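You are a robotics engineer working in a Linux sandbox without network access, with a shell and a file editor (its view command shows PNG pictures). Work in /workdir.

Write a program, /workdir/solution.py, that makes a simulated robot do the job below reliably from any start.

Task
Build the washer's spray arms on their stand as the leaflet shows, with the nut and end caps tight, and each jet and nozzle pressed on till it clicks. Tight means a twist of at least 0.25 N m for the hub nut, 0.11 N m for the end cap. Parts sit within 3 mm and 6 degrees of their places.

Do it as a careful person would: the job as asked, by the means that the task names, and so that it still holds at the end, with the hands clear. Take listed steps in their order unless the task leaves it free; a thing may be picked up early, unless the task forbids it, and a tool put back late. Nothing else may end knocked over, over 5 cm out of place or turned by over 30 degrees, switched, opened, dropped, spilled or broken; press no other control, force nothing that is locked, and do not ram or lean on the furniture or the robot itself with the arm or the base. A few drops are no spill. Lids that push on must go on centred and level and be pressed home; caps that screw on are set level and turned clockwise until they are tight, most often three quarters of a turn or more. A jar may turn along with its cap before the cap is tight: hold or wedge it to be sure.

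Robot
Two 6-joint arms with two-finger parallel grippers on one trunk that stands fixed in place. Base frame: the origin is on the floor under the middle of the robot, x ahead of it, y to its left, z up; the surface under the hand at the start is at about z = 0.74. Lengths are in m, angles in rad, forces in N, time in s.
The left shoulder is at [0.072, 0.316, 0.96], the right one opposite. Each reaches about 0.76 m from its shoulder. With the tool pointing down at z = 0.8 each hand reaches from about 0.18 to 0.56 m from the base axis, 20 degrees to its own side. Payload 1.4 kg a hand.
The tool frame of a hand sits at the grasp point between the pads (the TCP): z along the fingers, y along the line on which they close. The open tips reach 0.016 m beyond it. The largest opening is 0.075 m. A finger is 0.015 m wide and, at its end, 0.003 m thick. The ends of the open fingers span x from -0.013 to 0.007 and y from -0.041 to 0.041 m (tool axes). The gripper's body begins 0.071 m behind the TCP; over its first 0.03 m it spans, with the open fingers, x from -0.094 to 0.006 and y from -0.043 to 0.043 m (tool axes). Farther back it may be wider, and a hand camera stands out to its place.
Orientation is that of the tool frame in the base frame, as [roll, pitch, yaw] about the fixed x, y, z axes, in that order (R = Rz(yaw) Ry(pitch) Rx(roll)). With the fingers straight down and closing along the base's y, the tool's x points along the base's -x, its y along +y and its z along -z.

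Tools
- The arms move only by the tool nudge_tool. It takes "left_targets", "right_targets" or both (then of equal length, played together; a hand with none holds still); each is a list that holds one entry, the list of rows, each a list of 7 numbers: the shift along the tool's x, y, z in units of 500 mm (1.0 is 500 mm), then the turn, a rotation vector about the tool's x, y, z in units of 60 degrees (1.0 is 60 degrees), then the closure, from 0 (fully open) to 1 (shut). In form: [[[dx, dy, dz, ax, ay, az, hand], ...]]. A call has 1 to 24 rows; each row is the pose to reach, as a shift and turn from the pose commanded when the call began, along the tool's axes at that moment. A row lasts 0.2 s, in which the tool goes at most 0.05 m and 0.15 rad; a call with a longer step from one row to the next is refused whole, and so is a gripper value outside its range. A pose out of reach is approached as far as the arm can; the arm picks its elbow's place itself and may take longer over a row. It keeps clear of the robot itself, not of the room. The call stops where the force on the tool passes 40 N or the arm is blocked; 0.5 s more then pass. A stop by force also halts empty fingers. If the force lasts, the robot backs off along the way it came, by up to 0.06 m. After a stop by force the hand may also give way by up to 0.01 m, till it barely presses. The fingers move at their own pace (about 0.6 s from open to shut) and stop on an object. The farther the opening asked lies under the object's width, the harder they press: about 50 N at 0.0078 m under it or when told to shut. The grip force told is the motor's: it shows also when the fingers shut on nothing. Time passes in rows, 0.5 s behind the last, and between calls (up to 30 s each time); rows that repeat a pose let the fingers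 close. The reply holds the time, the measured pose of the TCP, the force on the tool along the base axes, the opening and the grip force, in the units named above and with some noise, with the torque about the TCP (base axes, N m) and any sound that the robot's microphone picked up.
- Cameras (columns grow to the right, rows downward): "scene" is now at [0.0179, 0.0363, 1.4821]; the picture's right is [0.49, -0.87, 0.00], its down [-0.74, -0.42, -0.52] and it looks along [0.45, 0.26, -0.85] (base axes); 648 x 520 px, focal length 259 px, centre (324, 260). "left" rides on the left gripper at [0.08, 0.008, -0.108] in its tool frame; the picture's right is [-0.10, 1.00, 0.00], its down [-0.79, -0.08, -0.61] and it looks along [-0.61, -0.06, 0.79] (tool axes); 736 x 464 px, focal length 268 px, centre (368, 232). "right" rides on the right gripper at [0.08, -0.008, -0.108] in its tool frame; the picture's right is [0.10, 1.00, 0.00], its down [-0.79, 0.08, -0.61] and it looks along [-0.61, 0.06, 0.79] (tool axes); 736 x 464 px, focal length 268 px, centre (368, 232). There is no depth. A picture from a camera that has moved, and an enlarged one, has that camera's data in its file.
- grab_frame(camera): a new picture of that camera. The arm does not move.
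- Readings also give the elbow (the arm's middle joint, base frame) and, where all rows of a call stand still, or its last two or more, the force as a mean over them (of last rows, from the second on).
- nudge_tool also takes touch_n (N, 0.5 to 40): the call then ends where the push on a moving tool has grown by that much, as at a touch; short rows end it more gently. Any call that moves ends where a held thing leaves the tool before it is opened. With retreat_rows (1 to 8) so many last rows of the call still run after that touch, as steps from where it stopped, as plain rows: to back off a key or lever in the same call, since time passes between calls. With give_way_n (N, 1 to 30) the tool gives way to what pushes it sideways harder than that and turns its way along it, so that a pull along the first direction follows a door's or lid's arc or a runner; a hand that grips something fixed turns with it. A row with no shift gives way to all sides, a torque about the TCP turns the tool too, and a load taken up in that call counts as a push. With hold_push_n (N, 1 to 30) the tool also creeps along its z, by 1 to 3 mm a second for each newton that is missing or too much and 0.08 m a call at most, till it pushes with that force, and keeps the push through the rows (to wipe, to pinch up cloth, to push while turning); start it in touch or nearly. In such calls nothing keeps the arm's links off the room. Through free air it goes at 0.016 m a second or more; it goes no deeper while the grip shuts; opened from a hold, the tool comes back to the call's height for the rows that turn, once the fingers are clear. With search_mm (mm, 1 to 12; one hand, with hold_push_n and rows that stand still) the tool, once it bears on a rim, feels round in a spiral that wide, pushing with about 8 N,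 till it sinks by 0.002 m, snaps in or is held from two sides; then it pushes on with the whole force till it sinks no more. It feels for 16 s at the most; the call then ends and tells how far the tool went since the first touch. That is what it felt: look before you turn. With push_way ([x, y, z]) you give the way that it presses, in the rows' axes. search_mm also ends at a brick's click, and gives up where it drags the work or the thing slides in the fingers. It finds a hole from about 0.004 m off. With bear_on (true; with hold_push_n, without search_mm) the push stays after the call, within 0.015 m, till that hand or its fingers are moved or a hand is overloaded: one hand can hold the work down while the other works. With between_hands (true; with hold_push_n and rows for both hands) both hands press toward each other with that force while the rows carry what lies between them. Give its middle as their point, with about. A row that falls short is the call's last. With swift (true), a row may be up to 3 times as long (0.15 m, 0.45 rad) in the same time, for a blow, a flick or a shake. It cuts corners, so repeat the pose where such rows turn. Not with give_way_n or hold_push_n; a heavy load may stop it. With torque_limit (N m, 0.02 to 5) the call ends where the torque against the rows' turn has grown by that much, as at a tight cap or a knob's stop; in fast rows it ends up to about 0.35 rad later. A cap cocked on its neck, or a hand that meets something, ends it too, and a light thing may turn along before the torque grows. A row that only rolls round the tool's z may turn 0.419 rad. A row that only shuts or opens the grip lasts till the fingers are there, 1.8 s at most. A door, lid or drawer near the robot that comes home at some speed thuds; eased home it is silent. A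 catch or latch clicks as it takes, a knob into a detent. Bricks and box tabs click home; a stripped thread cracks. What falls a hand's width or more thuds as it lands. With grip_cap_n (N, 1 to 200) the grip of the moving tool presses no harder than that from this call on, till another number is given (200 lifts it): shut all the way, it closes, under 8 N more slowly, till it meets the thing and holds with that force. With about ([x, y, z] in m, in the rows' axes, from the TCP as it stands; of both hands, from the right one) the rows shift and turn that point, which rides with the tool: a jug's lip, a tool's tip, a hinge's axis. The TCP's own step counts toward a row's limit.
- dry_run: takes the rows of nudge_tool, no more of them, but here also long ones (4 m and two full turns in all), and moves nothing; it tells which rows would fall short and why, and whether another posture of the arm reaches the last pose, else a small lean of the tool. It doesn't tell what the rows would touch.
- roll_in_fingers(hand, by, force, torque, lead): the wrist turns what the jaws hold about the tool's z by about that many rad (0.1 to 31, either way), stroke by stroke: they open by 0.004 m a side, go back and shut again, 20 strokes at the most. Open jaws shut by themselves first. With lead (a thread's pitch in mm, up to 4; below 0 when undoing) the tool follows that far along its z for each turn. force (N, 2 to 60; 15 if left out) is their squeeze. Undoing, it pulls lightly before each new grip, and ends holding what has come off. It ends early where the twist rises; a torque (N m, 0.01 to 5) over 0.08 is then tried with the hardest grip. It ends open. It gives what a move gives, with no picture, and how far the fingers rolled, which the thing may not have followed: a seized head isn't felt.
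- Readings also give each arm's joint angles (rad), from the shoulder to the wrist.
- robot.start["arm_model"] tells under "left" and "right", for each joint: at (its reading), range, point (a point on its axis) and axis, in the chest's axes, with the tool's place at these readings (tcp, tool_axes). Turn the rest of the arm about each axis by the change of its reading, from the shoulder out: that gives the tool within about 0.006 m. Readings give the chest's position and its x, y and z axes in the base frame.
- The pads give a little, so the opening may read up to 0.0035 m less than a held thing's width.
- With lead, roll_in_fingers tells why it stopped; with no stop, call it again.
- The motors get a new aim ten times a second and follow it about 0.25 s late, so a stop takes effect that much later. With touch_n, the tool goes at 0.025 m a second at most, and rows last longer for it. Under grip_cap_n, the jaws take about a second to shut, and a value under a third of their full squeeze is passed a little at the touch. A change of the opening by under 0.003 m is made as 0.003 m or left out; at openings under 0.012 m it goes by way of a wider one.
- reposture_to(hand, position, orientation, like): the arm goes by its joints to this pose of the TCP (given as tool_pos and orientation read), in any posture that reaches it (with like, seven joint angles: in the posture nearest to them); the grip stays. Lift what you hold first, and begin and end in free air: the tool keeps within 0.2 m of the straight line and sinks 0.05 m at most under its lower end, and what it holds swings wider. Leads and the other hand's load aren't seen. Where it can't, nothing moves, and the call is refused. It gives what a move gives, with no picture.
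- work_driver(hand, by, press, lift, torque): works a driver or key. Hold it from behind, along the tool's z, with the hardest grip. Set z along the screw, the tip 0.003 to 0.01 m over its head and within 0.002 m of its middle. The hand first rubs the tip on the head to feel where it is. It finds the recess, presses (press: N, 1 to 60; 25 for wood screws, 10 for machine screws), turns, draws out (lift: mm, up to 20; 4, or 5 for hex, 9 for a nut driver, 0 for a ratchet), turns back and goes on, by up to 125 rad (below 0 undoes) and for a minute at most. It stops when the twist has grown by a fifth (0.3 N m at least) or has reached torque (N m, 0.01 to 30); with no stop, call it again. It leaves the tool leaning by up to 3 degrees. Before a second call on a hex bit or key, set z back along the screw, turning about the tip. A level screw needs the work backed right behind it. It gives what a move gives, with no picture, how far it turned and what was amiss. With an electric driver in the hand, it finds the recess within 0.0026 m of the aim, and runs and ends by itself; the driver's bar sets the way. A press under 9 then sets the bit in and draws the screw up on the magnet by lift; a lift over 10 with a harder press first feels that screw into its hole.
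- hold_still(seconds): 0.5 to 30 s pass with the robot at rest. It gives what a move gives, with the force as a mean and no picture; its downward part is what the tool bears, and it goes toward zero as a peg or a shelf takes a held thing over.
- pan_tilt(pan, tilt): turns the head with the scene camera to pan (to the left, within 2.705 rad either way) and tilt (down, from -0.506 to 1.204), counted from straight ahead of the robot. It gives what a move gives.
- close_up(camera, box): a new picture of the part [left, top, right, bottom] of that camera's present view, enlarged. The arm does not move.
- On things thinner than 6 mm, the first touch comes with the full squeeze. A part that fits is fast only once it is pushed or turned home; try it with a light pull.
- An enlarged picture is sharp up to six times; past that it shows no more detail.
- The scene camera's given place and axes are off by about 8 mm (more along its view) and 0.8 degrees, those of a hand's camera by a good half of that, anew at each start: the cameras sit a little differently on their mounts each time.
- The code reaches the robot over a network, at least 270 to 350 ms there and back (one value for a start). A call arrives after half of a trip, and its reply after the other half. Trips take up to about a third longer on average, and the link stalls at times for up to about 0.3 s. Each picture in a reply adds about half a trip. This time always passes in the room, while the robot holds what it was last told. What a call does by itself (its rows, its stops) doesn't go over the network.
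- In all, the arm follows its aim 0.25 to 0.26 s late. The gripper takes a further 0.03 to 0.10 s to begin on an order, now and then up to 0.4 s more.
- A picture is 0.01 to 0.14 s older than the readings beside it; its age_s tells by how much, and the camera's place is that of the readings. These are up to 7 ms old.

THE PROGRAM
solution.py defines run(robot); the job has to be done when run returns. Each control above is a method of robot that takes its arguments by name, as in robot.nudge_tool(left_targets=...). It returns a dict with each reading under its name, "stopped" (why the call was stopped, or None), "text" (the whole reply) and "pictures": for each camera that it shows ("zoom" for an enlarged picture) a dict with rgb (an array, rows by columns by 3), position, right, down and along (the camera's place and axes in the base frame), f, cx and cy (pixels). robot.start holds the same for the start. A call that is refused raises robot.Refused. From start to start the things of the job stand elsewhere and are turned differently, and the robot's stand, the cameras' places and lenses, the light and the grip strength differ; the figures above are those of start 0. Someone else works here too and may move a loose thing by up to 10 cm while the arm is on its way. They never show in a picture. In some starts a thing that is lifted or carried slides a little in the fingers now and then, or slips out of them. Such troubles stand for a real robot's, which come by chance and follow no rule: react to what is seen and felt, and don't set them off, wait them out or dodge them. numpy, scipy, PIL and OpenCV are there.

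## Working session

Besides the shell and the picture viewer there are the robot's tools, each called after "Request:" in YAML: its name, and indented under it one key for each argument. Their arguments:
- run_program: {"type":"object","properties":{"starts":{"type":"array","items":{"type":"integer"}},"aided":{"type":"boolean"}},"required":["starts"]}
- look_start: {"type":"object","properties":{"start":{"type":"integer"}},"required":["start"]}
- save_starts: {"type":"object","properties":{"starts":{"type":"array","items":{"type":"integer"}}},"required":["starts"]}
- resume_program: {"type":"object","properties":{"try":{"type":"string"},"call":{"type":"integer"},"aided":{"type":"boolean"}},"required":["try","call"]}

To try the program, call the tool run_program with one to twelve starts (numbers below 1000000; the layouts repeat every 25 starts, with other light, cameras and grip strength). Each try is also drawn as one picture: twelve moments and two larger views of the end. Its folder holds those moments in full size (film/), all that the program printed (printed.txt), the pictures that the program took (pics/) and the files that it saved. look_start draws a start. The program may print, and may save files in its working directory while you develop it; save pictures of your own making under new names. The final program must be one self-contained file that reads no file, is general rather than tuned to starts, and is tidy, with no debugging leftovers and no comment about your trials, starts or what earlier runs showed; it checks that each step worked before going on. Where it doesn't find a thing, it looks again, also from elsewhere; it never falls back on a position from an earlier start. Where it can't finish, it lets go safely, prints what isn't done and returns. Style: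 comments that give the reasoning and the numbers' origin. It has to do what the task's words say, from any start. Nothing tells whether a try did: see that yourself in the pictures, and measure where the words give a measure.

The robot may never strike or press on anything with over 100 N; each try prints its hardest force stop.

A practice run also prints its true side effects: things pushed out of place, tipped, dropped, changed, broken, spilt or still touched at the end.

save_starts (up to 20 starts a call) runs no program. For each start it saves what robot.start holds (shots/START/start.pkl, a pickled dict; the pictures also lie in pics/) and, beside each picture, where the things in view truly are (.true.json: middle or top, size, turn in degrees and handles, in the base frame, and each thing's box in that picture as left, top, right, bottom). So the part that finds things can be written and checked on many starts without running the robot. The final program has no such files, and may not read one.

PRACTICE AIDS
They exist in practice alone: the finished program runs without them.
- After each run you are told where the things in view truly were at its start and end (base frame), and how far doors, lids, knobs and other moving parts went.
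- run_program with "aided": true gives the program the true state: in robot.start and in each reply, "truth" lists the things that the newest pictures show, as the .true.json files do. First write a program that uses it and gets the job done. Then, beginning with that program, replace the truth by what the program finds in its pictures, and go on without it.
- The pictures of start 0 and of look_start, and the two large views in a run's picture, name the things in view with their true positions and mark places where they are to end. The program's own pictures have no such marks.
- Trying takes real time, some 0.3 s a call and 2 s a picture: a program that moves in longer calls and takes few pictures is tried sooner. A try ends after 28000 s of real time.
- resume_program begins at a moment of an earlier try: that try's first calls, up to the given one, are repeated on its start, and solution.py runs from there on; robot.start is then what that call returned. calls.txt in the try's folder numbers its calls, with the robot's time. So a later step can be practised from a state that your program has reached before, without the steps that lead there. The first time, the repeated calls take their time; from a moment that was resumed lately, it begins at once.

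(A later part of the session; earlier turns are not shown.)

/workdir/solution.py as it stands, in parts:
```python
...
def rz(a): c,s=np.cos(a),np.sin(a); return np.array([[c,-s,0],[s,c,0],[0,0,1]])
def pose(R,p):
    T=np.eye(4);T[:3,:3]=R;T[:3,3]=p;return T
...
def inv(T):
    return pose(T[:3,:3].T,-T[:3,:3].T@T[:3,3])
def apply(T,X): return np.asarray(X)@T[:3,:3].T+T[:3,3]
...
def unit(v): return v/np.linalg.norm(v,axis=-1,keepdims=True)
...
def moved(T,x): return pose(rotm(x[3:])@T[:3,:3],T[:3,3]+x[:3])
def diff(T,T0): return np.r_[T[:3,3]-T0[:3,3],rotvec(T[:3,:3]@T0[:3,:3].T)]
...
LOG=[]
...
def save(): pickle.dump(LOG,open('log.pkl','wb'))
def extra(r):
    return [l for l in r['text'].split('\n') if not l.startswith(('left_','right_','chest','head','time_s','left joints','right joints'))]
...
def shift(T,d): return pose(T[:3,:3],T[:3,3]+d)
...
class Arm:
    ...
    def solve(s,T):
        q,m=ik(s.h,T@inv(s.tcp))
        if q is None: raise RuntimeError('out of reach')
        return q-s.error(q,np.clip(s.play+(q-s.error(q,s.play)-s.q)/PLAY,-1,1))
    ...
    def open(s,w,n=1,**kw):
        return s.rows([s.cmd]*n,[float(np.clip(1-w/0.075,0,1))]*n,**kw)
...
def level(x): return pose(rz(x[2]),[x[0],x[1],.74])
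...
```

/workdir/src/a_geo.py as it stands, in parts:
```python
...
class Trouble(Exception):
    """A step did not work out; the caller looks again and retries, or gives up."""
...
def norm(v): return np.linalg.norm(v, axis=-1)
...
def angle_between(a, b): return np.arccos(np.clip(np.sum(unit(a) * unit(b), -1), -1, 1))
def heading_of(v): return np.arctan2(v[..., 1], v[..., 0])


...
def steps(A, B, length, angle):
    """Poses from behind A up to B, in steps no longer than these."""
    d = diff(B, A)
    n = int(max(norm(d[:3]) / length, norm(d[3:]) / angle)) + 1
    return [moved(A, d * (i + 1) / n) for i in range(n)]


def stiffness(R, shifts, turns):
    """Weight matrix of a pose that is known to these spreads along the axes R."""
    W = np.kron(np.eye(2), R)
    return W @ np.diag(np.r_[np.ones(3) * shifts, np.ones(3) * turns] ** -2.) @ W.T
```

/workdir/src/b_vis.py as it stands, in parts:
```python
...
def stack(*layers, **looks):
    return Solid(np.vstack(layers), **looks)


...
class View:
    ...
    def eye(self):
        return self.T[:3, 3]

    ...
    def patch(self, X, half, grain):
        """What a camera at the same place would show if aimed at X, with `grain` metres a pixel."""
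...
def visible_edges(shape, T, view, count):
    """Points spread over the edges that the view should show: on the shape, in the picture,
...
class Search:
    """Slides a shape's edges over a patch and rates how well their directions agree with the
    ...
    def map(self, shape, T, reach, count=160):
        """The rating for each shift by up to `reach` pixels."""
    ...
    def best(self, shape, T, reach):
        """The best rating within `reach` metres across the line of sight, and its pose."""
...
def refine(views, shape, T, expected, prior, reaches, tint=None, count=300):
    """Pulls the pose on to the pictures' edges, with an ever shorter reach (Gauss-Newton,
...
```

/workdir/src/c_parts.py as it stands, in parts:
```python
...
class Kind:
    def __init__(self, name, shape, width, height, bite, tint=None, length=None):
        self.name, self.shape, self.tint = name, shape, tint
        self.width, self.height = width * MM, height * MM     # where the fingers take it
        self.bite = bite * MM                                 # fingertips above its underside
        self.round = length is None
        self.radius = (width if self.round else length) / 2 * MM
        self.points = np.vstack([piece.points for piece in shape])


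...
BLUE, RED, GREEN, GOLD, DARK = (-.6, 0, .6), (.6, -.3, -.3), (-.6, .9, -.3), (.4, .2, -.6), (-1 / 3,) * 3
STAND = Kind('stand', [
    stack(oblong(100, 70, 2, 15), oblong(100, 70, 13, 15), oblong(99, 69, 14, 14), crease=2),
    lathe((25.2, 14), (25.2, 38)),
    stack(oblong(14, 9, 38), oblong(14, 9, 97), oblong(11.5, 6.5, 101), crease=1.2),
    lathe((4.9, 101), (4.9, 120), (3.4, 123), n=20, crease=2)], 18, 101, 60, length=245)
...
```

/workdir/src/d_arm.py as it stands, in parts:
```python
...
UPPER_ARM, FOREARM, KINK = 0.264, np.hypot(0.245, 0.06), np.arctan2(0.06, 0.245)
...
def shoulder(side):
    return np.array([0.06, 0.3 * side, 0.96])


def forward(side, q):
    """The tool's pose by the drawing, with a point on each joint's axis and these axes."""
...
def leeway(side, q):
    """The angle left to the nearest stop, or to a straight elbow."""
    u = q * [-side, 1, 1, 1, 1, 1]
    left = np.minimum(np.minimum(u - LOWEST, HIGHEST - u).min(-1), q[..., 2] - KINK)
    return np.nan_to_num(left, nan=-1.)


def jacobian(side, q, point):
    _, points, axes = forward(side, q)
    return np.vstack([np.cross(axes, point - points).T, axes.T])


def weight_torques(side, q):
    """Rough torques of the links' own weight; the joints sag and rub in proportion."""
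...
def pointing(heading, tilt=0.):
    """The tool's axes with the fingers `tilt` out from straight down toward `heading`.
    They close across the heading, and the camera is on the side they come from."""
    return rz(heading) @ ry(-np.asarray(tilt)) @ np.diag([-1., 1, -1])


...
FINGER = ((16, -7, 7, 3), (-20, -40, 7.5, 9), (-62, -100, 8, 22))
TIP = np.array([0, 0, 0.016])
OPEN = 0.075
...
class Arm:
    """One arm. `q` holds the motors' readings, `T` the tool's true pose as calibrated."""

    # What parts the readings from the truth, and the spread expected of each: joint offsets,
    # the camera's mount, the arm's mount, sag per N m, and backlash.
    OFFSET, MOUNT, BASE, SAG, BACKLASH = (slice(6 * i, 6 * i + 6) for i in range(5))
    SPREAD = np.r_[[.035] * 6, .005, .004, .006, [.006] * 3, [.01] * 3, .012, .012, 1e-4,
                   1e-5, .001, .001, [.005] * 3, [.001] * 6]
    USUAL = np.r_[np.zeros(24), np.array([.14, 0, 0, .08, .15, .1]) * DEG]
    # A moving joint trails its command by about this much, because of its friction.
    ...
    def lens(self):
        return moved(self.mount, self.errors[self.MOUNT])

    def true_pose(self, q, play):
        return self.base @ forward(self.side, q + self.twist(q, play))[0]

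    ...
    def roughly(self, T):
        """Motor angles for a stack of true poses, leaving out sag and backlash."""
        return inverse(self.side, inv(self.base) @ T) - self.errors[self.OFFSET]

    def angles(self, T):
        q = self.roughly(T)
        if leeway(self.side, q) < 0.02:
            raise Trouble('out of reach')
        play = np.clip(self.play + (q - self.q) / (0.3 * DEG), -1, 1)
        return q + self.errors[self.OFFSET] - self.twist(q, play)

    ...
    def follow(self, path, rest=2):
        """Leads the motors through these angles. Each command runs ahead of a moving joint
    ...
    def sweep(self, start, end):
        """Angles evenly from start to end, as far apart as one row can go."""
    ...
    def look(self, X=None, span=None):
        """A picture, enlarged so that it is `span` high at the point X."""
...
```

View /workdir/pics/a.png

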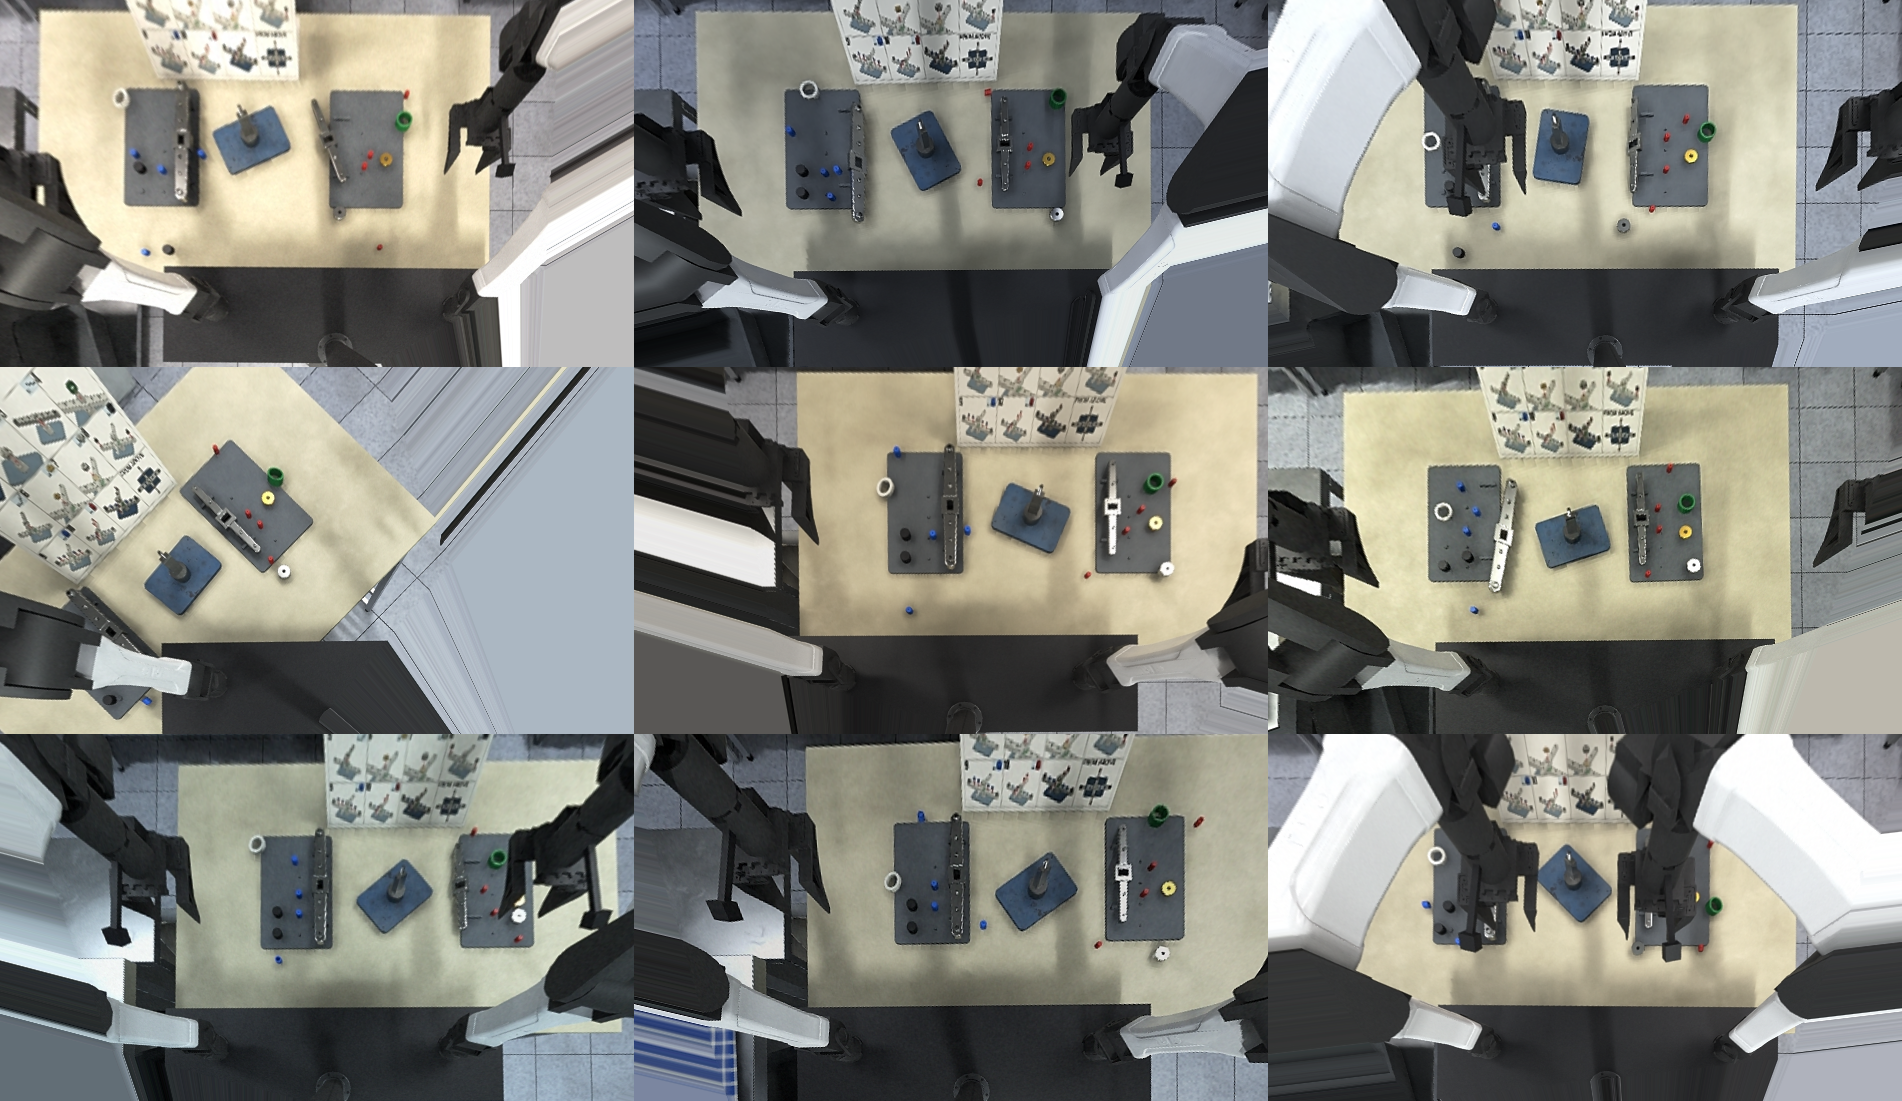

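```bash
cd /workdir/src; cat > e_plan.py <<'E'
from d_arm import *
# ---------------------------------------------------------------- room for the hand

CELL, CORNER, CELLS = 0.002, np.array([-0.3, -1.0]), (700, 1100)
PLATFORM = (0.165, 0.47, 0.885)     # front, half width and top of the robot's own body


def cells(X):
    return (np.asarray(X)[..., :2] - CORNER) / CELL


class Relief:
    """The height of everything on the table, as a map. All of it stands on the table, so a
    hand that is clear somewhere can also get there from straight above."""

    MARGINS = (0.002, 0.006, 0.012, 0.024)

    def __init__(self, fixed, things):
        self.heights = fixed.copy()
        for shape, T in things:
            for piece in shape:
                if isinstance(piece, Solid):
                    X = apply(T, piece.points)
                    corners = cv2.convexHull(np.rint(cells(X)[:, ::-1]).astype(np.int32))
                    u, v, w, h = cv2.boundingRect(corners)
                    window = self.heights[max(v, 0):v + h, max(u, 0):u + w]
                    layer = cv2.fillConvexPoly(np.zeros_like(window), corners - [max(u, 0), max(v, 0)],
                                               float(X[:, 2].max())) if window.size else 0
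                    np.maximum(window, layer, out=window)
        disc = lambda r: cv2.getStructuringElement(cv2.MORPH_ELLIPSE, (2 * round(r / CELL) + 1,) * 2)
        self.widened = [cv2.dilate(self.heights, disc(r)) for r in self.MARGINS]

    def height(self, X, margin):
        """The highest thing within MARGINS[margin] of each point."""
        i, j = np.moveaxis(np.clip(np.rint(cells(X)).astype(int), 0, np.array(CELLS) - 1), -1, 0)
        return self.widened[margin][i, j]

    def gap(self, X, margin):
        """The least height of each row of points over it."""
        return (X[..., 2] - self.height(X, margin)).min(-1)


def finger_points(shut, wide):
    """Points on the fingers' edges while they go from wide to shut: near the tips, and above."""
    points = []
    for z in (16, 11, 5, -2, -10, -20, -31, -42, -52, -62):
        back, front, thick = (np.interp(-z, [-f[0] for f in FINGER], [f[k] for f in FINGER]) for k in (1, 2, 3))
        points += [(x, side * y, z) for x in (back, front) + ((0,) if z == 16 else ()) for side in (1, -1)
                   for y in (shut / MM / 2 + 2, wide / MM / 2 + thick)]
    points = np.array(points) * MM
    return points[points[:, 2] > 0], points[points[:, 2] < 0]


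# The palm, the camera on its bar, and the wrist motors, in the tool's axes.
BODY = np.array([(x, y, -68) for x in (-95, -70, -45, -22, 0) for y in (-42, -21, 0, 21, 42)]
                + [(x, y, z) for x, z in ((101, -127), (83, -107), (73, -125)) for y in (-22, 0, 22)]
                + [(x, 0, -120) for x in (15, 35, 55)]
                + [(-44 + 62 * np.cos(a), 62 * np.sin(a), z) for z in (-160, -200)
                   for a in np.arange(12) * np.pi / 6]) * MM


def forearm_points(side, q):
    """Points along the underside of the arm, from the elbow to the wrist."""
    lean, slope = q[..., 1, None], (q[..., 1] + q[..., 2] - KINK)[..., None]
    along = np.linspace(0, FOREARM, 8)
    r = 0.02 + UPPER_ARM * np.sin(lean) + along * np.sin(slope)
    z = UPPER_ARM * np.cos(lean) + along * np.cos(slope) - 0.06
    return np.stack([r * np.cos(q[..., :1]), r * np.sin(q[..., :1]), z], -1) + shoulder(side)


def effort(arm, T, relief, shut, wide):
    """How awkward each of these poses is for the arm: infinite if out of reach or blocked,
    else growing as the joints near their stops or the hand nears something."""
    q = arm.roughly(T)
    room = leeway(arm.side, q)
    cost = np.full(len(T), np.inf)
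    k = room > 0.1
    T, q, room = T[k], q[k], room[k]
    tips, fingers = (apply(T, points) for points in finger_points(shut, wide))
    body = np.concatenate([apply(T, BODY), forearm_points(arm.side, q)], 1)
    # The tips may brush what the part stands on; the rest has to stay above everything.
    blocked = (relief.gap(tips, 0) < -2.2 * MM) | (relief.gap(fingers, 0) < 2 * MM) | (relief.gap(body, 2) < 2 * MM)
    near = (1.0 * (relief.gap(tips, 1) < -2.2 * MM) + 1.0 * (relief.gap(fingers, 1) < 4 * MM)
            + 0.3 * (relief.gap(fingers, 2) < 4 * MM) + 0.7 * (relief.gap(body, 3) < 10 * MM))
    cost[k] = np.where(blocked, np.inf, 0.2 / room + near + 3 * T[:, 2, 1] ** 2)
    return cost


def in_sight(relief, eyes, X):
    """Whether nothing stands between each eye and the point X."""
    rays = unit(eyes - X)[:, None] * np.arange(0.03, 0.13, 0.004)[:, None]
    return relief.gap(X + rays, 1) > 0


def raised(arm, T, by):
    """The pose that much higher, drawn in toward the shoulder as far as the reach demands."""
    inward = unit((shoulder(arm.side) - T[:3, 3]) * [1, 1, 0])
    options = shift(T, by * (UP + np.linspace(0, 1, 11)[:, None] * inward))
    room = leeway(arm.side, arm.roughly(options))
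    enough = room >= min(0.15, leeway(arm.side, arm.roughly(T)), room.max()) - 1e-9
    return options[np.argmax(enough)]


def travel(arm, goal, relief, rest=2):
    """Up, across by the joints, and down; as low as is safe, so that a part that slips out
    does not fall far."""
    hand = np.vstack(finger_points(arm.width, arm.width) + (BODY,))
    load = np.zeros((0, 3)) if arm.held is None else apply(arm.held.grip, arm.held.kind.skin)
    start, base, twist = arm.T, arm.base, arm.twist(arm.q, 0)
    lifts = (0, 0.02, 0.04, 0.07, 0.1, 0.14, 0.19)
    for up, down in sorted(itertools.product(lifts, lifts), key=sum):
        a, b = raised(arm, start, up), raised(arm, goal, down)
        ends = arm.roughly(np.array([a, b]))
        if leeway(arm.side, ends).min() < 0.02:
            continue
        way = np.linspace(*ends, 4 + int(np.abs(ends[1] - ends[0]).max() / 0.03))
        T = base @ np.array([forward(arm.side, q + twist)[0] for q in way])
        points = np.concatenate([apply(T, np.vstack([hand, load])), forearm_points(arm.side, way)], 1)
        if relief.gap(points, 3).min() > 0.012:
            rise = [arm.angles(P) for P in steps(start, a, 0.03, 0.1)] if up else [arm.q]
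            sink = [arm.angles(P) for P in [b] + (steps(b, goal, 0.025, 0.1) if down else [])]
            # The arm runs a quarter second late, so it waits a row at each corner.
            corner = lambda q, lift: [q] * (2 if lift else 1)
            path = rise + corner(rise[-1], up) + arm.sweep(rise[-1], sink[0]) + corner(sink[0], down) + sink[1:]
            return arm.follow(path, rest)
    raise Trouble('no free way for the %s arm' % arm.hand)


# ---------------------------------------------------------------- grips

TILTS = np.arange(-180, 180, 5) * DEG


def grip_pose(kind, tilt):
    """The tool in the part's frame, `tilt` off its axis. The pads are to cover as much of that
    axis as they can while the corners of the tips, 7 mm to each side, keep off whatever the
    part may stand or lie on."""
    sin, cos = np.sin(tilt), np.cos(tilt)
    height = kind.bite + 7 * MM * abs(sin)
    height = kind.height / 2 if abs(cos) < 0.2 else height if cos > 0 else kind.height - height
    deep = np.sign(sin) * min(6.5 * MM * abs(sin) ** 1.5, kind.radius - 1.5 * MM - 7 * MM * abs(cos))
    R = pointing(0, tilt)
    return pose(R, [deep, 0, height] - R @ TIP)


def opening(kind, roomy):
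    return min(kind.width + (0.018 if roomy else 0.009), OPEN)


def spin_level(T):
    """A round part turned about its axis so that its y is level."""
    z = T[:3, 2]
    y = unit(np.cross(UP, z)) if norm(z[:2]) > 1e-3 else np.array([0., 1, 0])
    return pose(np.c_[np.cross(y, z), y, z], T[:3, 3])


def stances(arm, kind, T, relief, spins=24, extra=None):
    """For each tilt of the grip: the least effort of holding the part where it is at T, the
    tool's pose for it, and whether the fingers may open wide there."""
    turns = np.arange(spins) * 2 * np.pi / spins if kind.round else np.array([0, np.pi])
    grips = np.array([grip_pose(kind, tilt) for tilt in TILTS])
    P = (spin_level(T) if kind.round else T) @ pose(rz(turns))[None] @ grips[:, None]
    cost = np.full((2,) + P.shape[:2], np.inf)
    k = (P[..., 2, 2] < -np.cos(66 * DEG)) & (np.abs(P[..., 2, 1]) < (0.5 if kind.round else 0.8))
    k &= (np.abs(TILTS) <= kind.most_tilt + 1e-6)[:, None]
    if k.any():
        more = 0 if extra is None else extra(arm, P[k])
        for roomy in (0, 1):
            cost[roomy][k] = effort(arm, P[k], relief, kind.width, opening(kind, roomy)) + more + 0.6 * (1 - roomy)
    spin, rows = cost.min(0).argmin(1), np.arange(len(TILTS))
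    return cost.min(0)[rows, spin], P[rows, spin], cost[:, rows, spin].argmin(0)


def viewpoints(arm, X, relief, distance=0.2):
    """Poses from which the hand's camera sees X past the fingertips, the best first."""
    toward = heading_of(X - shoulder(arm.side))
    heading, tilt, far = (a.ravel() for a in np.meshgrid(np.arange(-90, 91, 15) * DEG, np.arange(-15, 50, 10) * DEG,
                                                         distance * np.array([1, 1.2, 1.5, 2])))
    R = pointing(toward + heading, tilt)
    sight = R @ arm.lens[:3, :3] @ unit(np.array([0, -0.36, 1]))
    T = pose(R, X - sight * far[:, None] - R @ arm.lens[:3, 3])
    cost = effort(arm, T, relief, OPEN, OPEN) + 3 * far / distance + 3 * sight[:, 2] + 0.2 * np.abs(heading)
    cost += 3 * np.maximum(0, 0.35 - angle_between(sight, -UP))      # a slant shows which end is up
    low = relief.gap(apply(T, np.vstack(finger_points(OPEN, OPEN) + (BODY,))), 3) < 0.025
    cost[low | ~in_sight(relief, apply(T, [arm.lens[:3, 3]])[:, 0], X)] = np.inf
    return [T[i] for i in np.argsort(cost) if np.isfinite(cost[i])]

E
python - <<'E'
s=open('c_parts.py').read()
s=s.replace("""        self.points = np.vstack([piece.points for piece in shape])
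""","""        self.most_tilt = np.pi if self.round else 35 * DEG     # past that the camera meets an arm's end
        self.points = np.vstack([piece.points for piece in shape])
        along = np.linspace(-1, 1, 15) * self.radius
        self.skin = self.points[::3] if self.round else np.array(
            [(x, y * self.width / 2, z * self.height) for x in along for y in (-1, 1) for z in (0, 1)])
""")
open('c_parts.py','w').write(s)
E
cat > f_cal.py <<'E'
from e_plan import *
# ---------------------------------------------------------------- calibration

def sight_stand(view, T, rough):
    """The stand's pose in this view, and its weight matrix; None if it is not seen well."""
    prior = stiffness(np.eye(3), 0.02, 0.06)
    plate, expected = STAND.shape[:1], T
    reach, grain = (0.07, 2 * MM) if rough else (0.015, MM)
    search = Search(view.patch(T[:3, 3], 0.14 + reach, grain), BLUE)
    tries = [search.best(plate, moved(T, np.r_[view.T[:3, 2] * d, UP * a]), reach)
             for a in (np.arange(-9, 10, 3) * DEG if rough else (0,)) for d in ((-0.02, 0, 0.02) if rough else (0,))]
    T = max(tries, key=lambda t: t[0])[1]
    T = refine([view], plate, T, expected, prior, [0.012, 0.008, 0.005, 0.003] if rough else [0.005, 0.003], BLUE)[0]
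    T, share, H = refine([view], STAND.shape, T, expected, prior, [0.003, 0.002, 0.0015], count=400)
    say('   stand', mmdeg(diff(T, expected)), round(share, 2))  #DBG
    return (T, H) if share > 0.65 else None


def fit_errors(arm):
    """The arm's errors under which all its sightings of the stand agree."""
    for tolerance in (1e4, 100, 30, 30):
        H = np.diag(arm.SPREAD ** -2.)
        pull = H @ (arm.USUAL - arm.errors)
        for q, play, stand, relative, W in arm.sightings:
            tool = arm.true_pose(q, play)
            camera, at = tool @ arm.lens, stand[:3, 3]
            rigid = lambda R, centre: np.block([[R, np.cross(R.T, at - centre).T], [0 * R, R]])
            Jq = jacobian(arm.side, q + arm.twist(q, play), apply(inv(arm.base), at))
            J = W @ np.c_[Jq, rigid(tool[:3, :3], camera[:3, 3]), rigid(np.eye(3), shoulder(arm.side)),
                          Jq * weight_torques(arm.side, q), -Jq * play]
            miss = W @ diff(stand, camera @ relative)
            w = 1 / (1 + miss @ miss / tolerance)
            H += w * J.T @ J
            pull += w * J.T @ miss
        arm.errors += np.linalg.solve(H, pull)


def calibration_postures(arm, X, relief, count):
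    """Postures as unlike each other as can be, from which the camera has X clear of the fingers."""
    n = 20000
    draw = np.random.default_rng(0).uniform
    toward, reach = heading_of(X - shoulder(arm.side)) + draw(-0.9, 0.9, n), draw(0.2, 0.62, n)
    place = shoulder(arm.side) + np.c_[reach * np.cos(toward), reach * np.sin(toward), draw(-0.04, 0.04, n)]
    T = pose(pointing(toward + draw(-0.5, 0.5, n), draw(-20, 50, n) * DEG) @ rz(draw(-100, 100, n) * DEG), place)
    c = (inv(T @ arm.lens) @ np.r_[X, 1])[:, :3]
    near = max(0.42, norm(X - shoulder(arm.side)) - 0.2)
    T = T[(c[:, 2] > 0.15) & (norm(c) < near) & (np.abs(c[:, 0] / c[:, 2]) < 0.7) & (np.abs(c[:, 1] / c[:, 2] + 0.42) < 0.16)]
    q = arm.roughly(T)
    high = relief.gap(apply(T, np.vstack(finger_points(OPEN, OPEN) + (BODY,))), 3) > 0.04
    q = q[high & (leeway(arm.side, q) > 0.25)]
    if len(q) < count:
        raise Trouble('the %s hand cannot get a view of the stand' % arm.hand)
    chosen = [q[norm(q - q.mean(0)).argmin()]]
    while len(chosen) < count:
        chosen.append(q[norm(q[:, None] - chosen).min(1).argmax()])
    tour = [chosen.pop(0)]
    while chosen:
        tour.append(chosen.pop(int(norm(np.array(chosen) - tour[-1]).argmin())))
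    return tour


def calibrate(arm, stand, relief):
    """The readings are some degrees off. Pictures of the stand from unlike postures tell how."""
    for q in calibration_postures(arm, stand[:3, 3], relief, 10):
        travel(arm, arm.true_pose(q, 0), relief, rest=3)
        view = arm.look(stand[:3, 3] + 0.03 * UP, 0.45 if len(arm.sightings) < 3 else 0.26)
        seen = sight_stand(view, stand, rough=len(arm.sightings) < 5)
        if seen:
            # Beyond the picture's own error, a posture repeats to about 0.4 mm and 0.1 degrees.
            spread = np.linalg.inv(seen[1]) + np.diag([0.4 * MM] * 3 + [0.1 * DEG] * 3) ** 2
            arm.sightings.append((arm.q, arm.play, stand, inv(view.T) @ seen[0], np.linalg.inv(np.linalg.cholesky(spread))))
            fit_errors(arm)
    say('calibrated', arm.hand, (arm.errors[:6] / DEG).round(1), mmdeg(arm.errors[6:12]), mmdeg(arm.errors[12:18]), (arm.errors[18:] / DEG).round(2))  #DBG
    if len(arm.sightings) < 5:
        raise Trouble('the %s hand did not find the stand' % arm.hand)

E
cat > harness.py <<'E'
import pickle,time,os,traceback
from PIL import Image
np.set_printoptions(precision=4,suppress=True,linewidth=200,legacy='1.25')
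OUT=open('out.txt','w');LOG=[];STATE={'n':0,'pics':0,'t':0}
def say(*a): print(*a,file=OUT,flush=True)
def mmdeg(x): return (np.asarray(x)*([1e3]*3+[57.3]*3)[:len(x)]).round(1)
def show(view,items,name,X=None,half=None,count=500):
    if X is not None: view=view.patch(X,half,half/200)
    im=np.clip(view.image,0,255).astype(np.uint8).copy()
    for k,(shape,T) in enumerate(items):
        for u in visible_edges(shape,T,view,count)[1]: im[int(round(u[1])),int(round(u[0]))]=[(255,0,255),(0,255,0),(255,255,0)][k%3]
    t='%d %s'%(STATE['n'],name);cv2.putText(im,t,(3,13),0,.42,(0,0,0),3);cv2.putText(im,t,(3,13),0,.42,(255,255,255),1)
    os.makedirs('dbg',exist_ok=True);STATE['pics']+=1
    Image.fromarray(im).save('dbg/%04d_%03d_%s.jpg'%(STATE['n'],STATE['pics'],name.replace(' ','_')),quality=92)
class Spy:
    def __init__(s,robot): s.robot=robot;s.start=robot.start;s.Refused=robot.Refused;s.truth=robot.start.get('truth')
    def __getattr__(s,name):
        def f(**kw):
            STATE['n']+=1
            try: r=getattr(s.robot,name)(**kw)
            except s.Refused as e: say('   [%d %s REFUSED]'%(STATE['n'],name),e);raise
            STATE['t']=r.get('time_s',STATE['t'])
            if r.get('truth'): s.truth=r['truth']
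            x=[l for l in r['text'].split('\n') if l and not l.startswith(('left_','right_','chest','head','time_s','left joints','right joints'))]
            if x and name not in('grab_frame','close_up'): say('   [%d %s %.0fs]'%(STATE['n'],name,STATE['t']),{k:v for k,v in kw.items() if 'targets' not in k and k not in('like','position','orientation')},x)
            LOG.append((STATE['n'],name,kw,{k:v for k,v in r.items() if k not in('pictures','text')}))
            return r
        return f
    def __reduce__(s): return (dict,())
def checkpoint(job,name):
    say('=== checkpoint',name,'call',STATE['n'],'t',round(STATE['t']))
    os.makedirs('ck',exist_ok=True);pickle.dump(freeze(job),open('ck/%04d.pkl'%STATE['n'],'wb'))
def dump(): pickle.dump(LOG,open('log.pkl','wb'))
E
cat > build.sh <<'E'
#!/bin/bash
cd /workdir/src; cat "$@" | grep -v '^from [a-z]_[a-z]* import \*' > ../solution.py; python -m py_compile ../solution.py
E
chmod +x build.sh; head -20 ../runs/007_start1/calls.txt; ls ../runs/007_start1
```

```text
1 4.1 s nudge_tool
2 8.2 s nudge_tool
3 11.9 s nudge_tool
4 14.8 s nudge_tool
5 15.1 s grab_frame
6 18.2 s nudge_tool
7 18.5 s grab_frame
8 21.2 s nudge_tool
9 21.6 s grab_frame
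10 24.4 s nudge_tool
11 24.8 s grab_frame
12 29.3 s nudge_tool
13 29.6 s grab_frame
14 32.9 s nudge_tool
15 33.3 s grab_frame
16 35.9 s nudge_tool
17 36.3 s grab_frame
18 40.0 s nudge_tool
19 40.3 s grab_frame
20 43.4 s nudge_tool
calls.txt
film
film.png
log.pkl
out.txt
pics
printed.txt
solution.py
```

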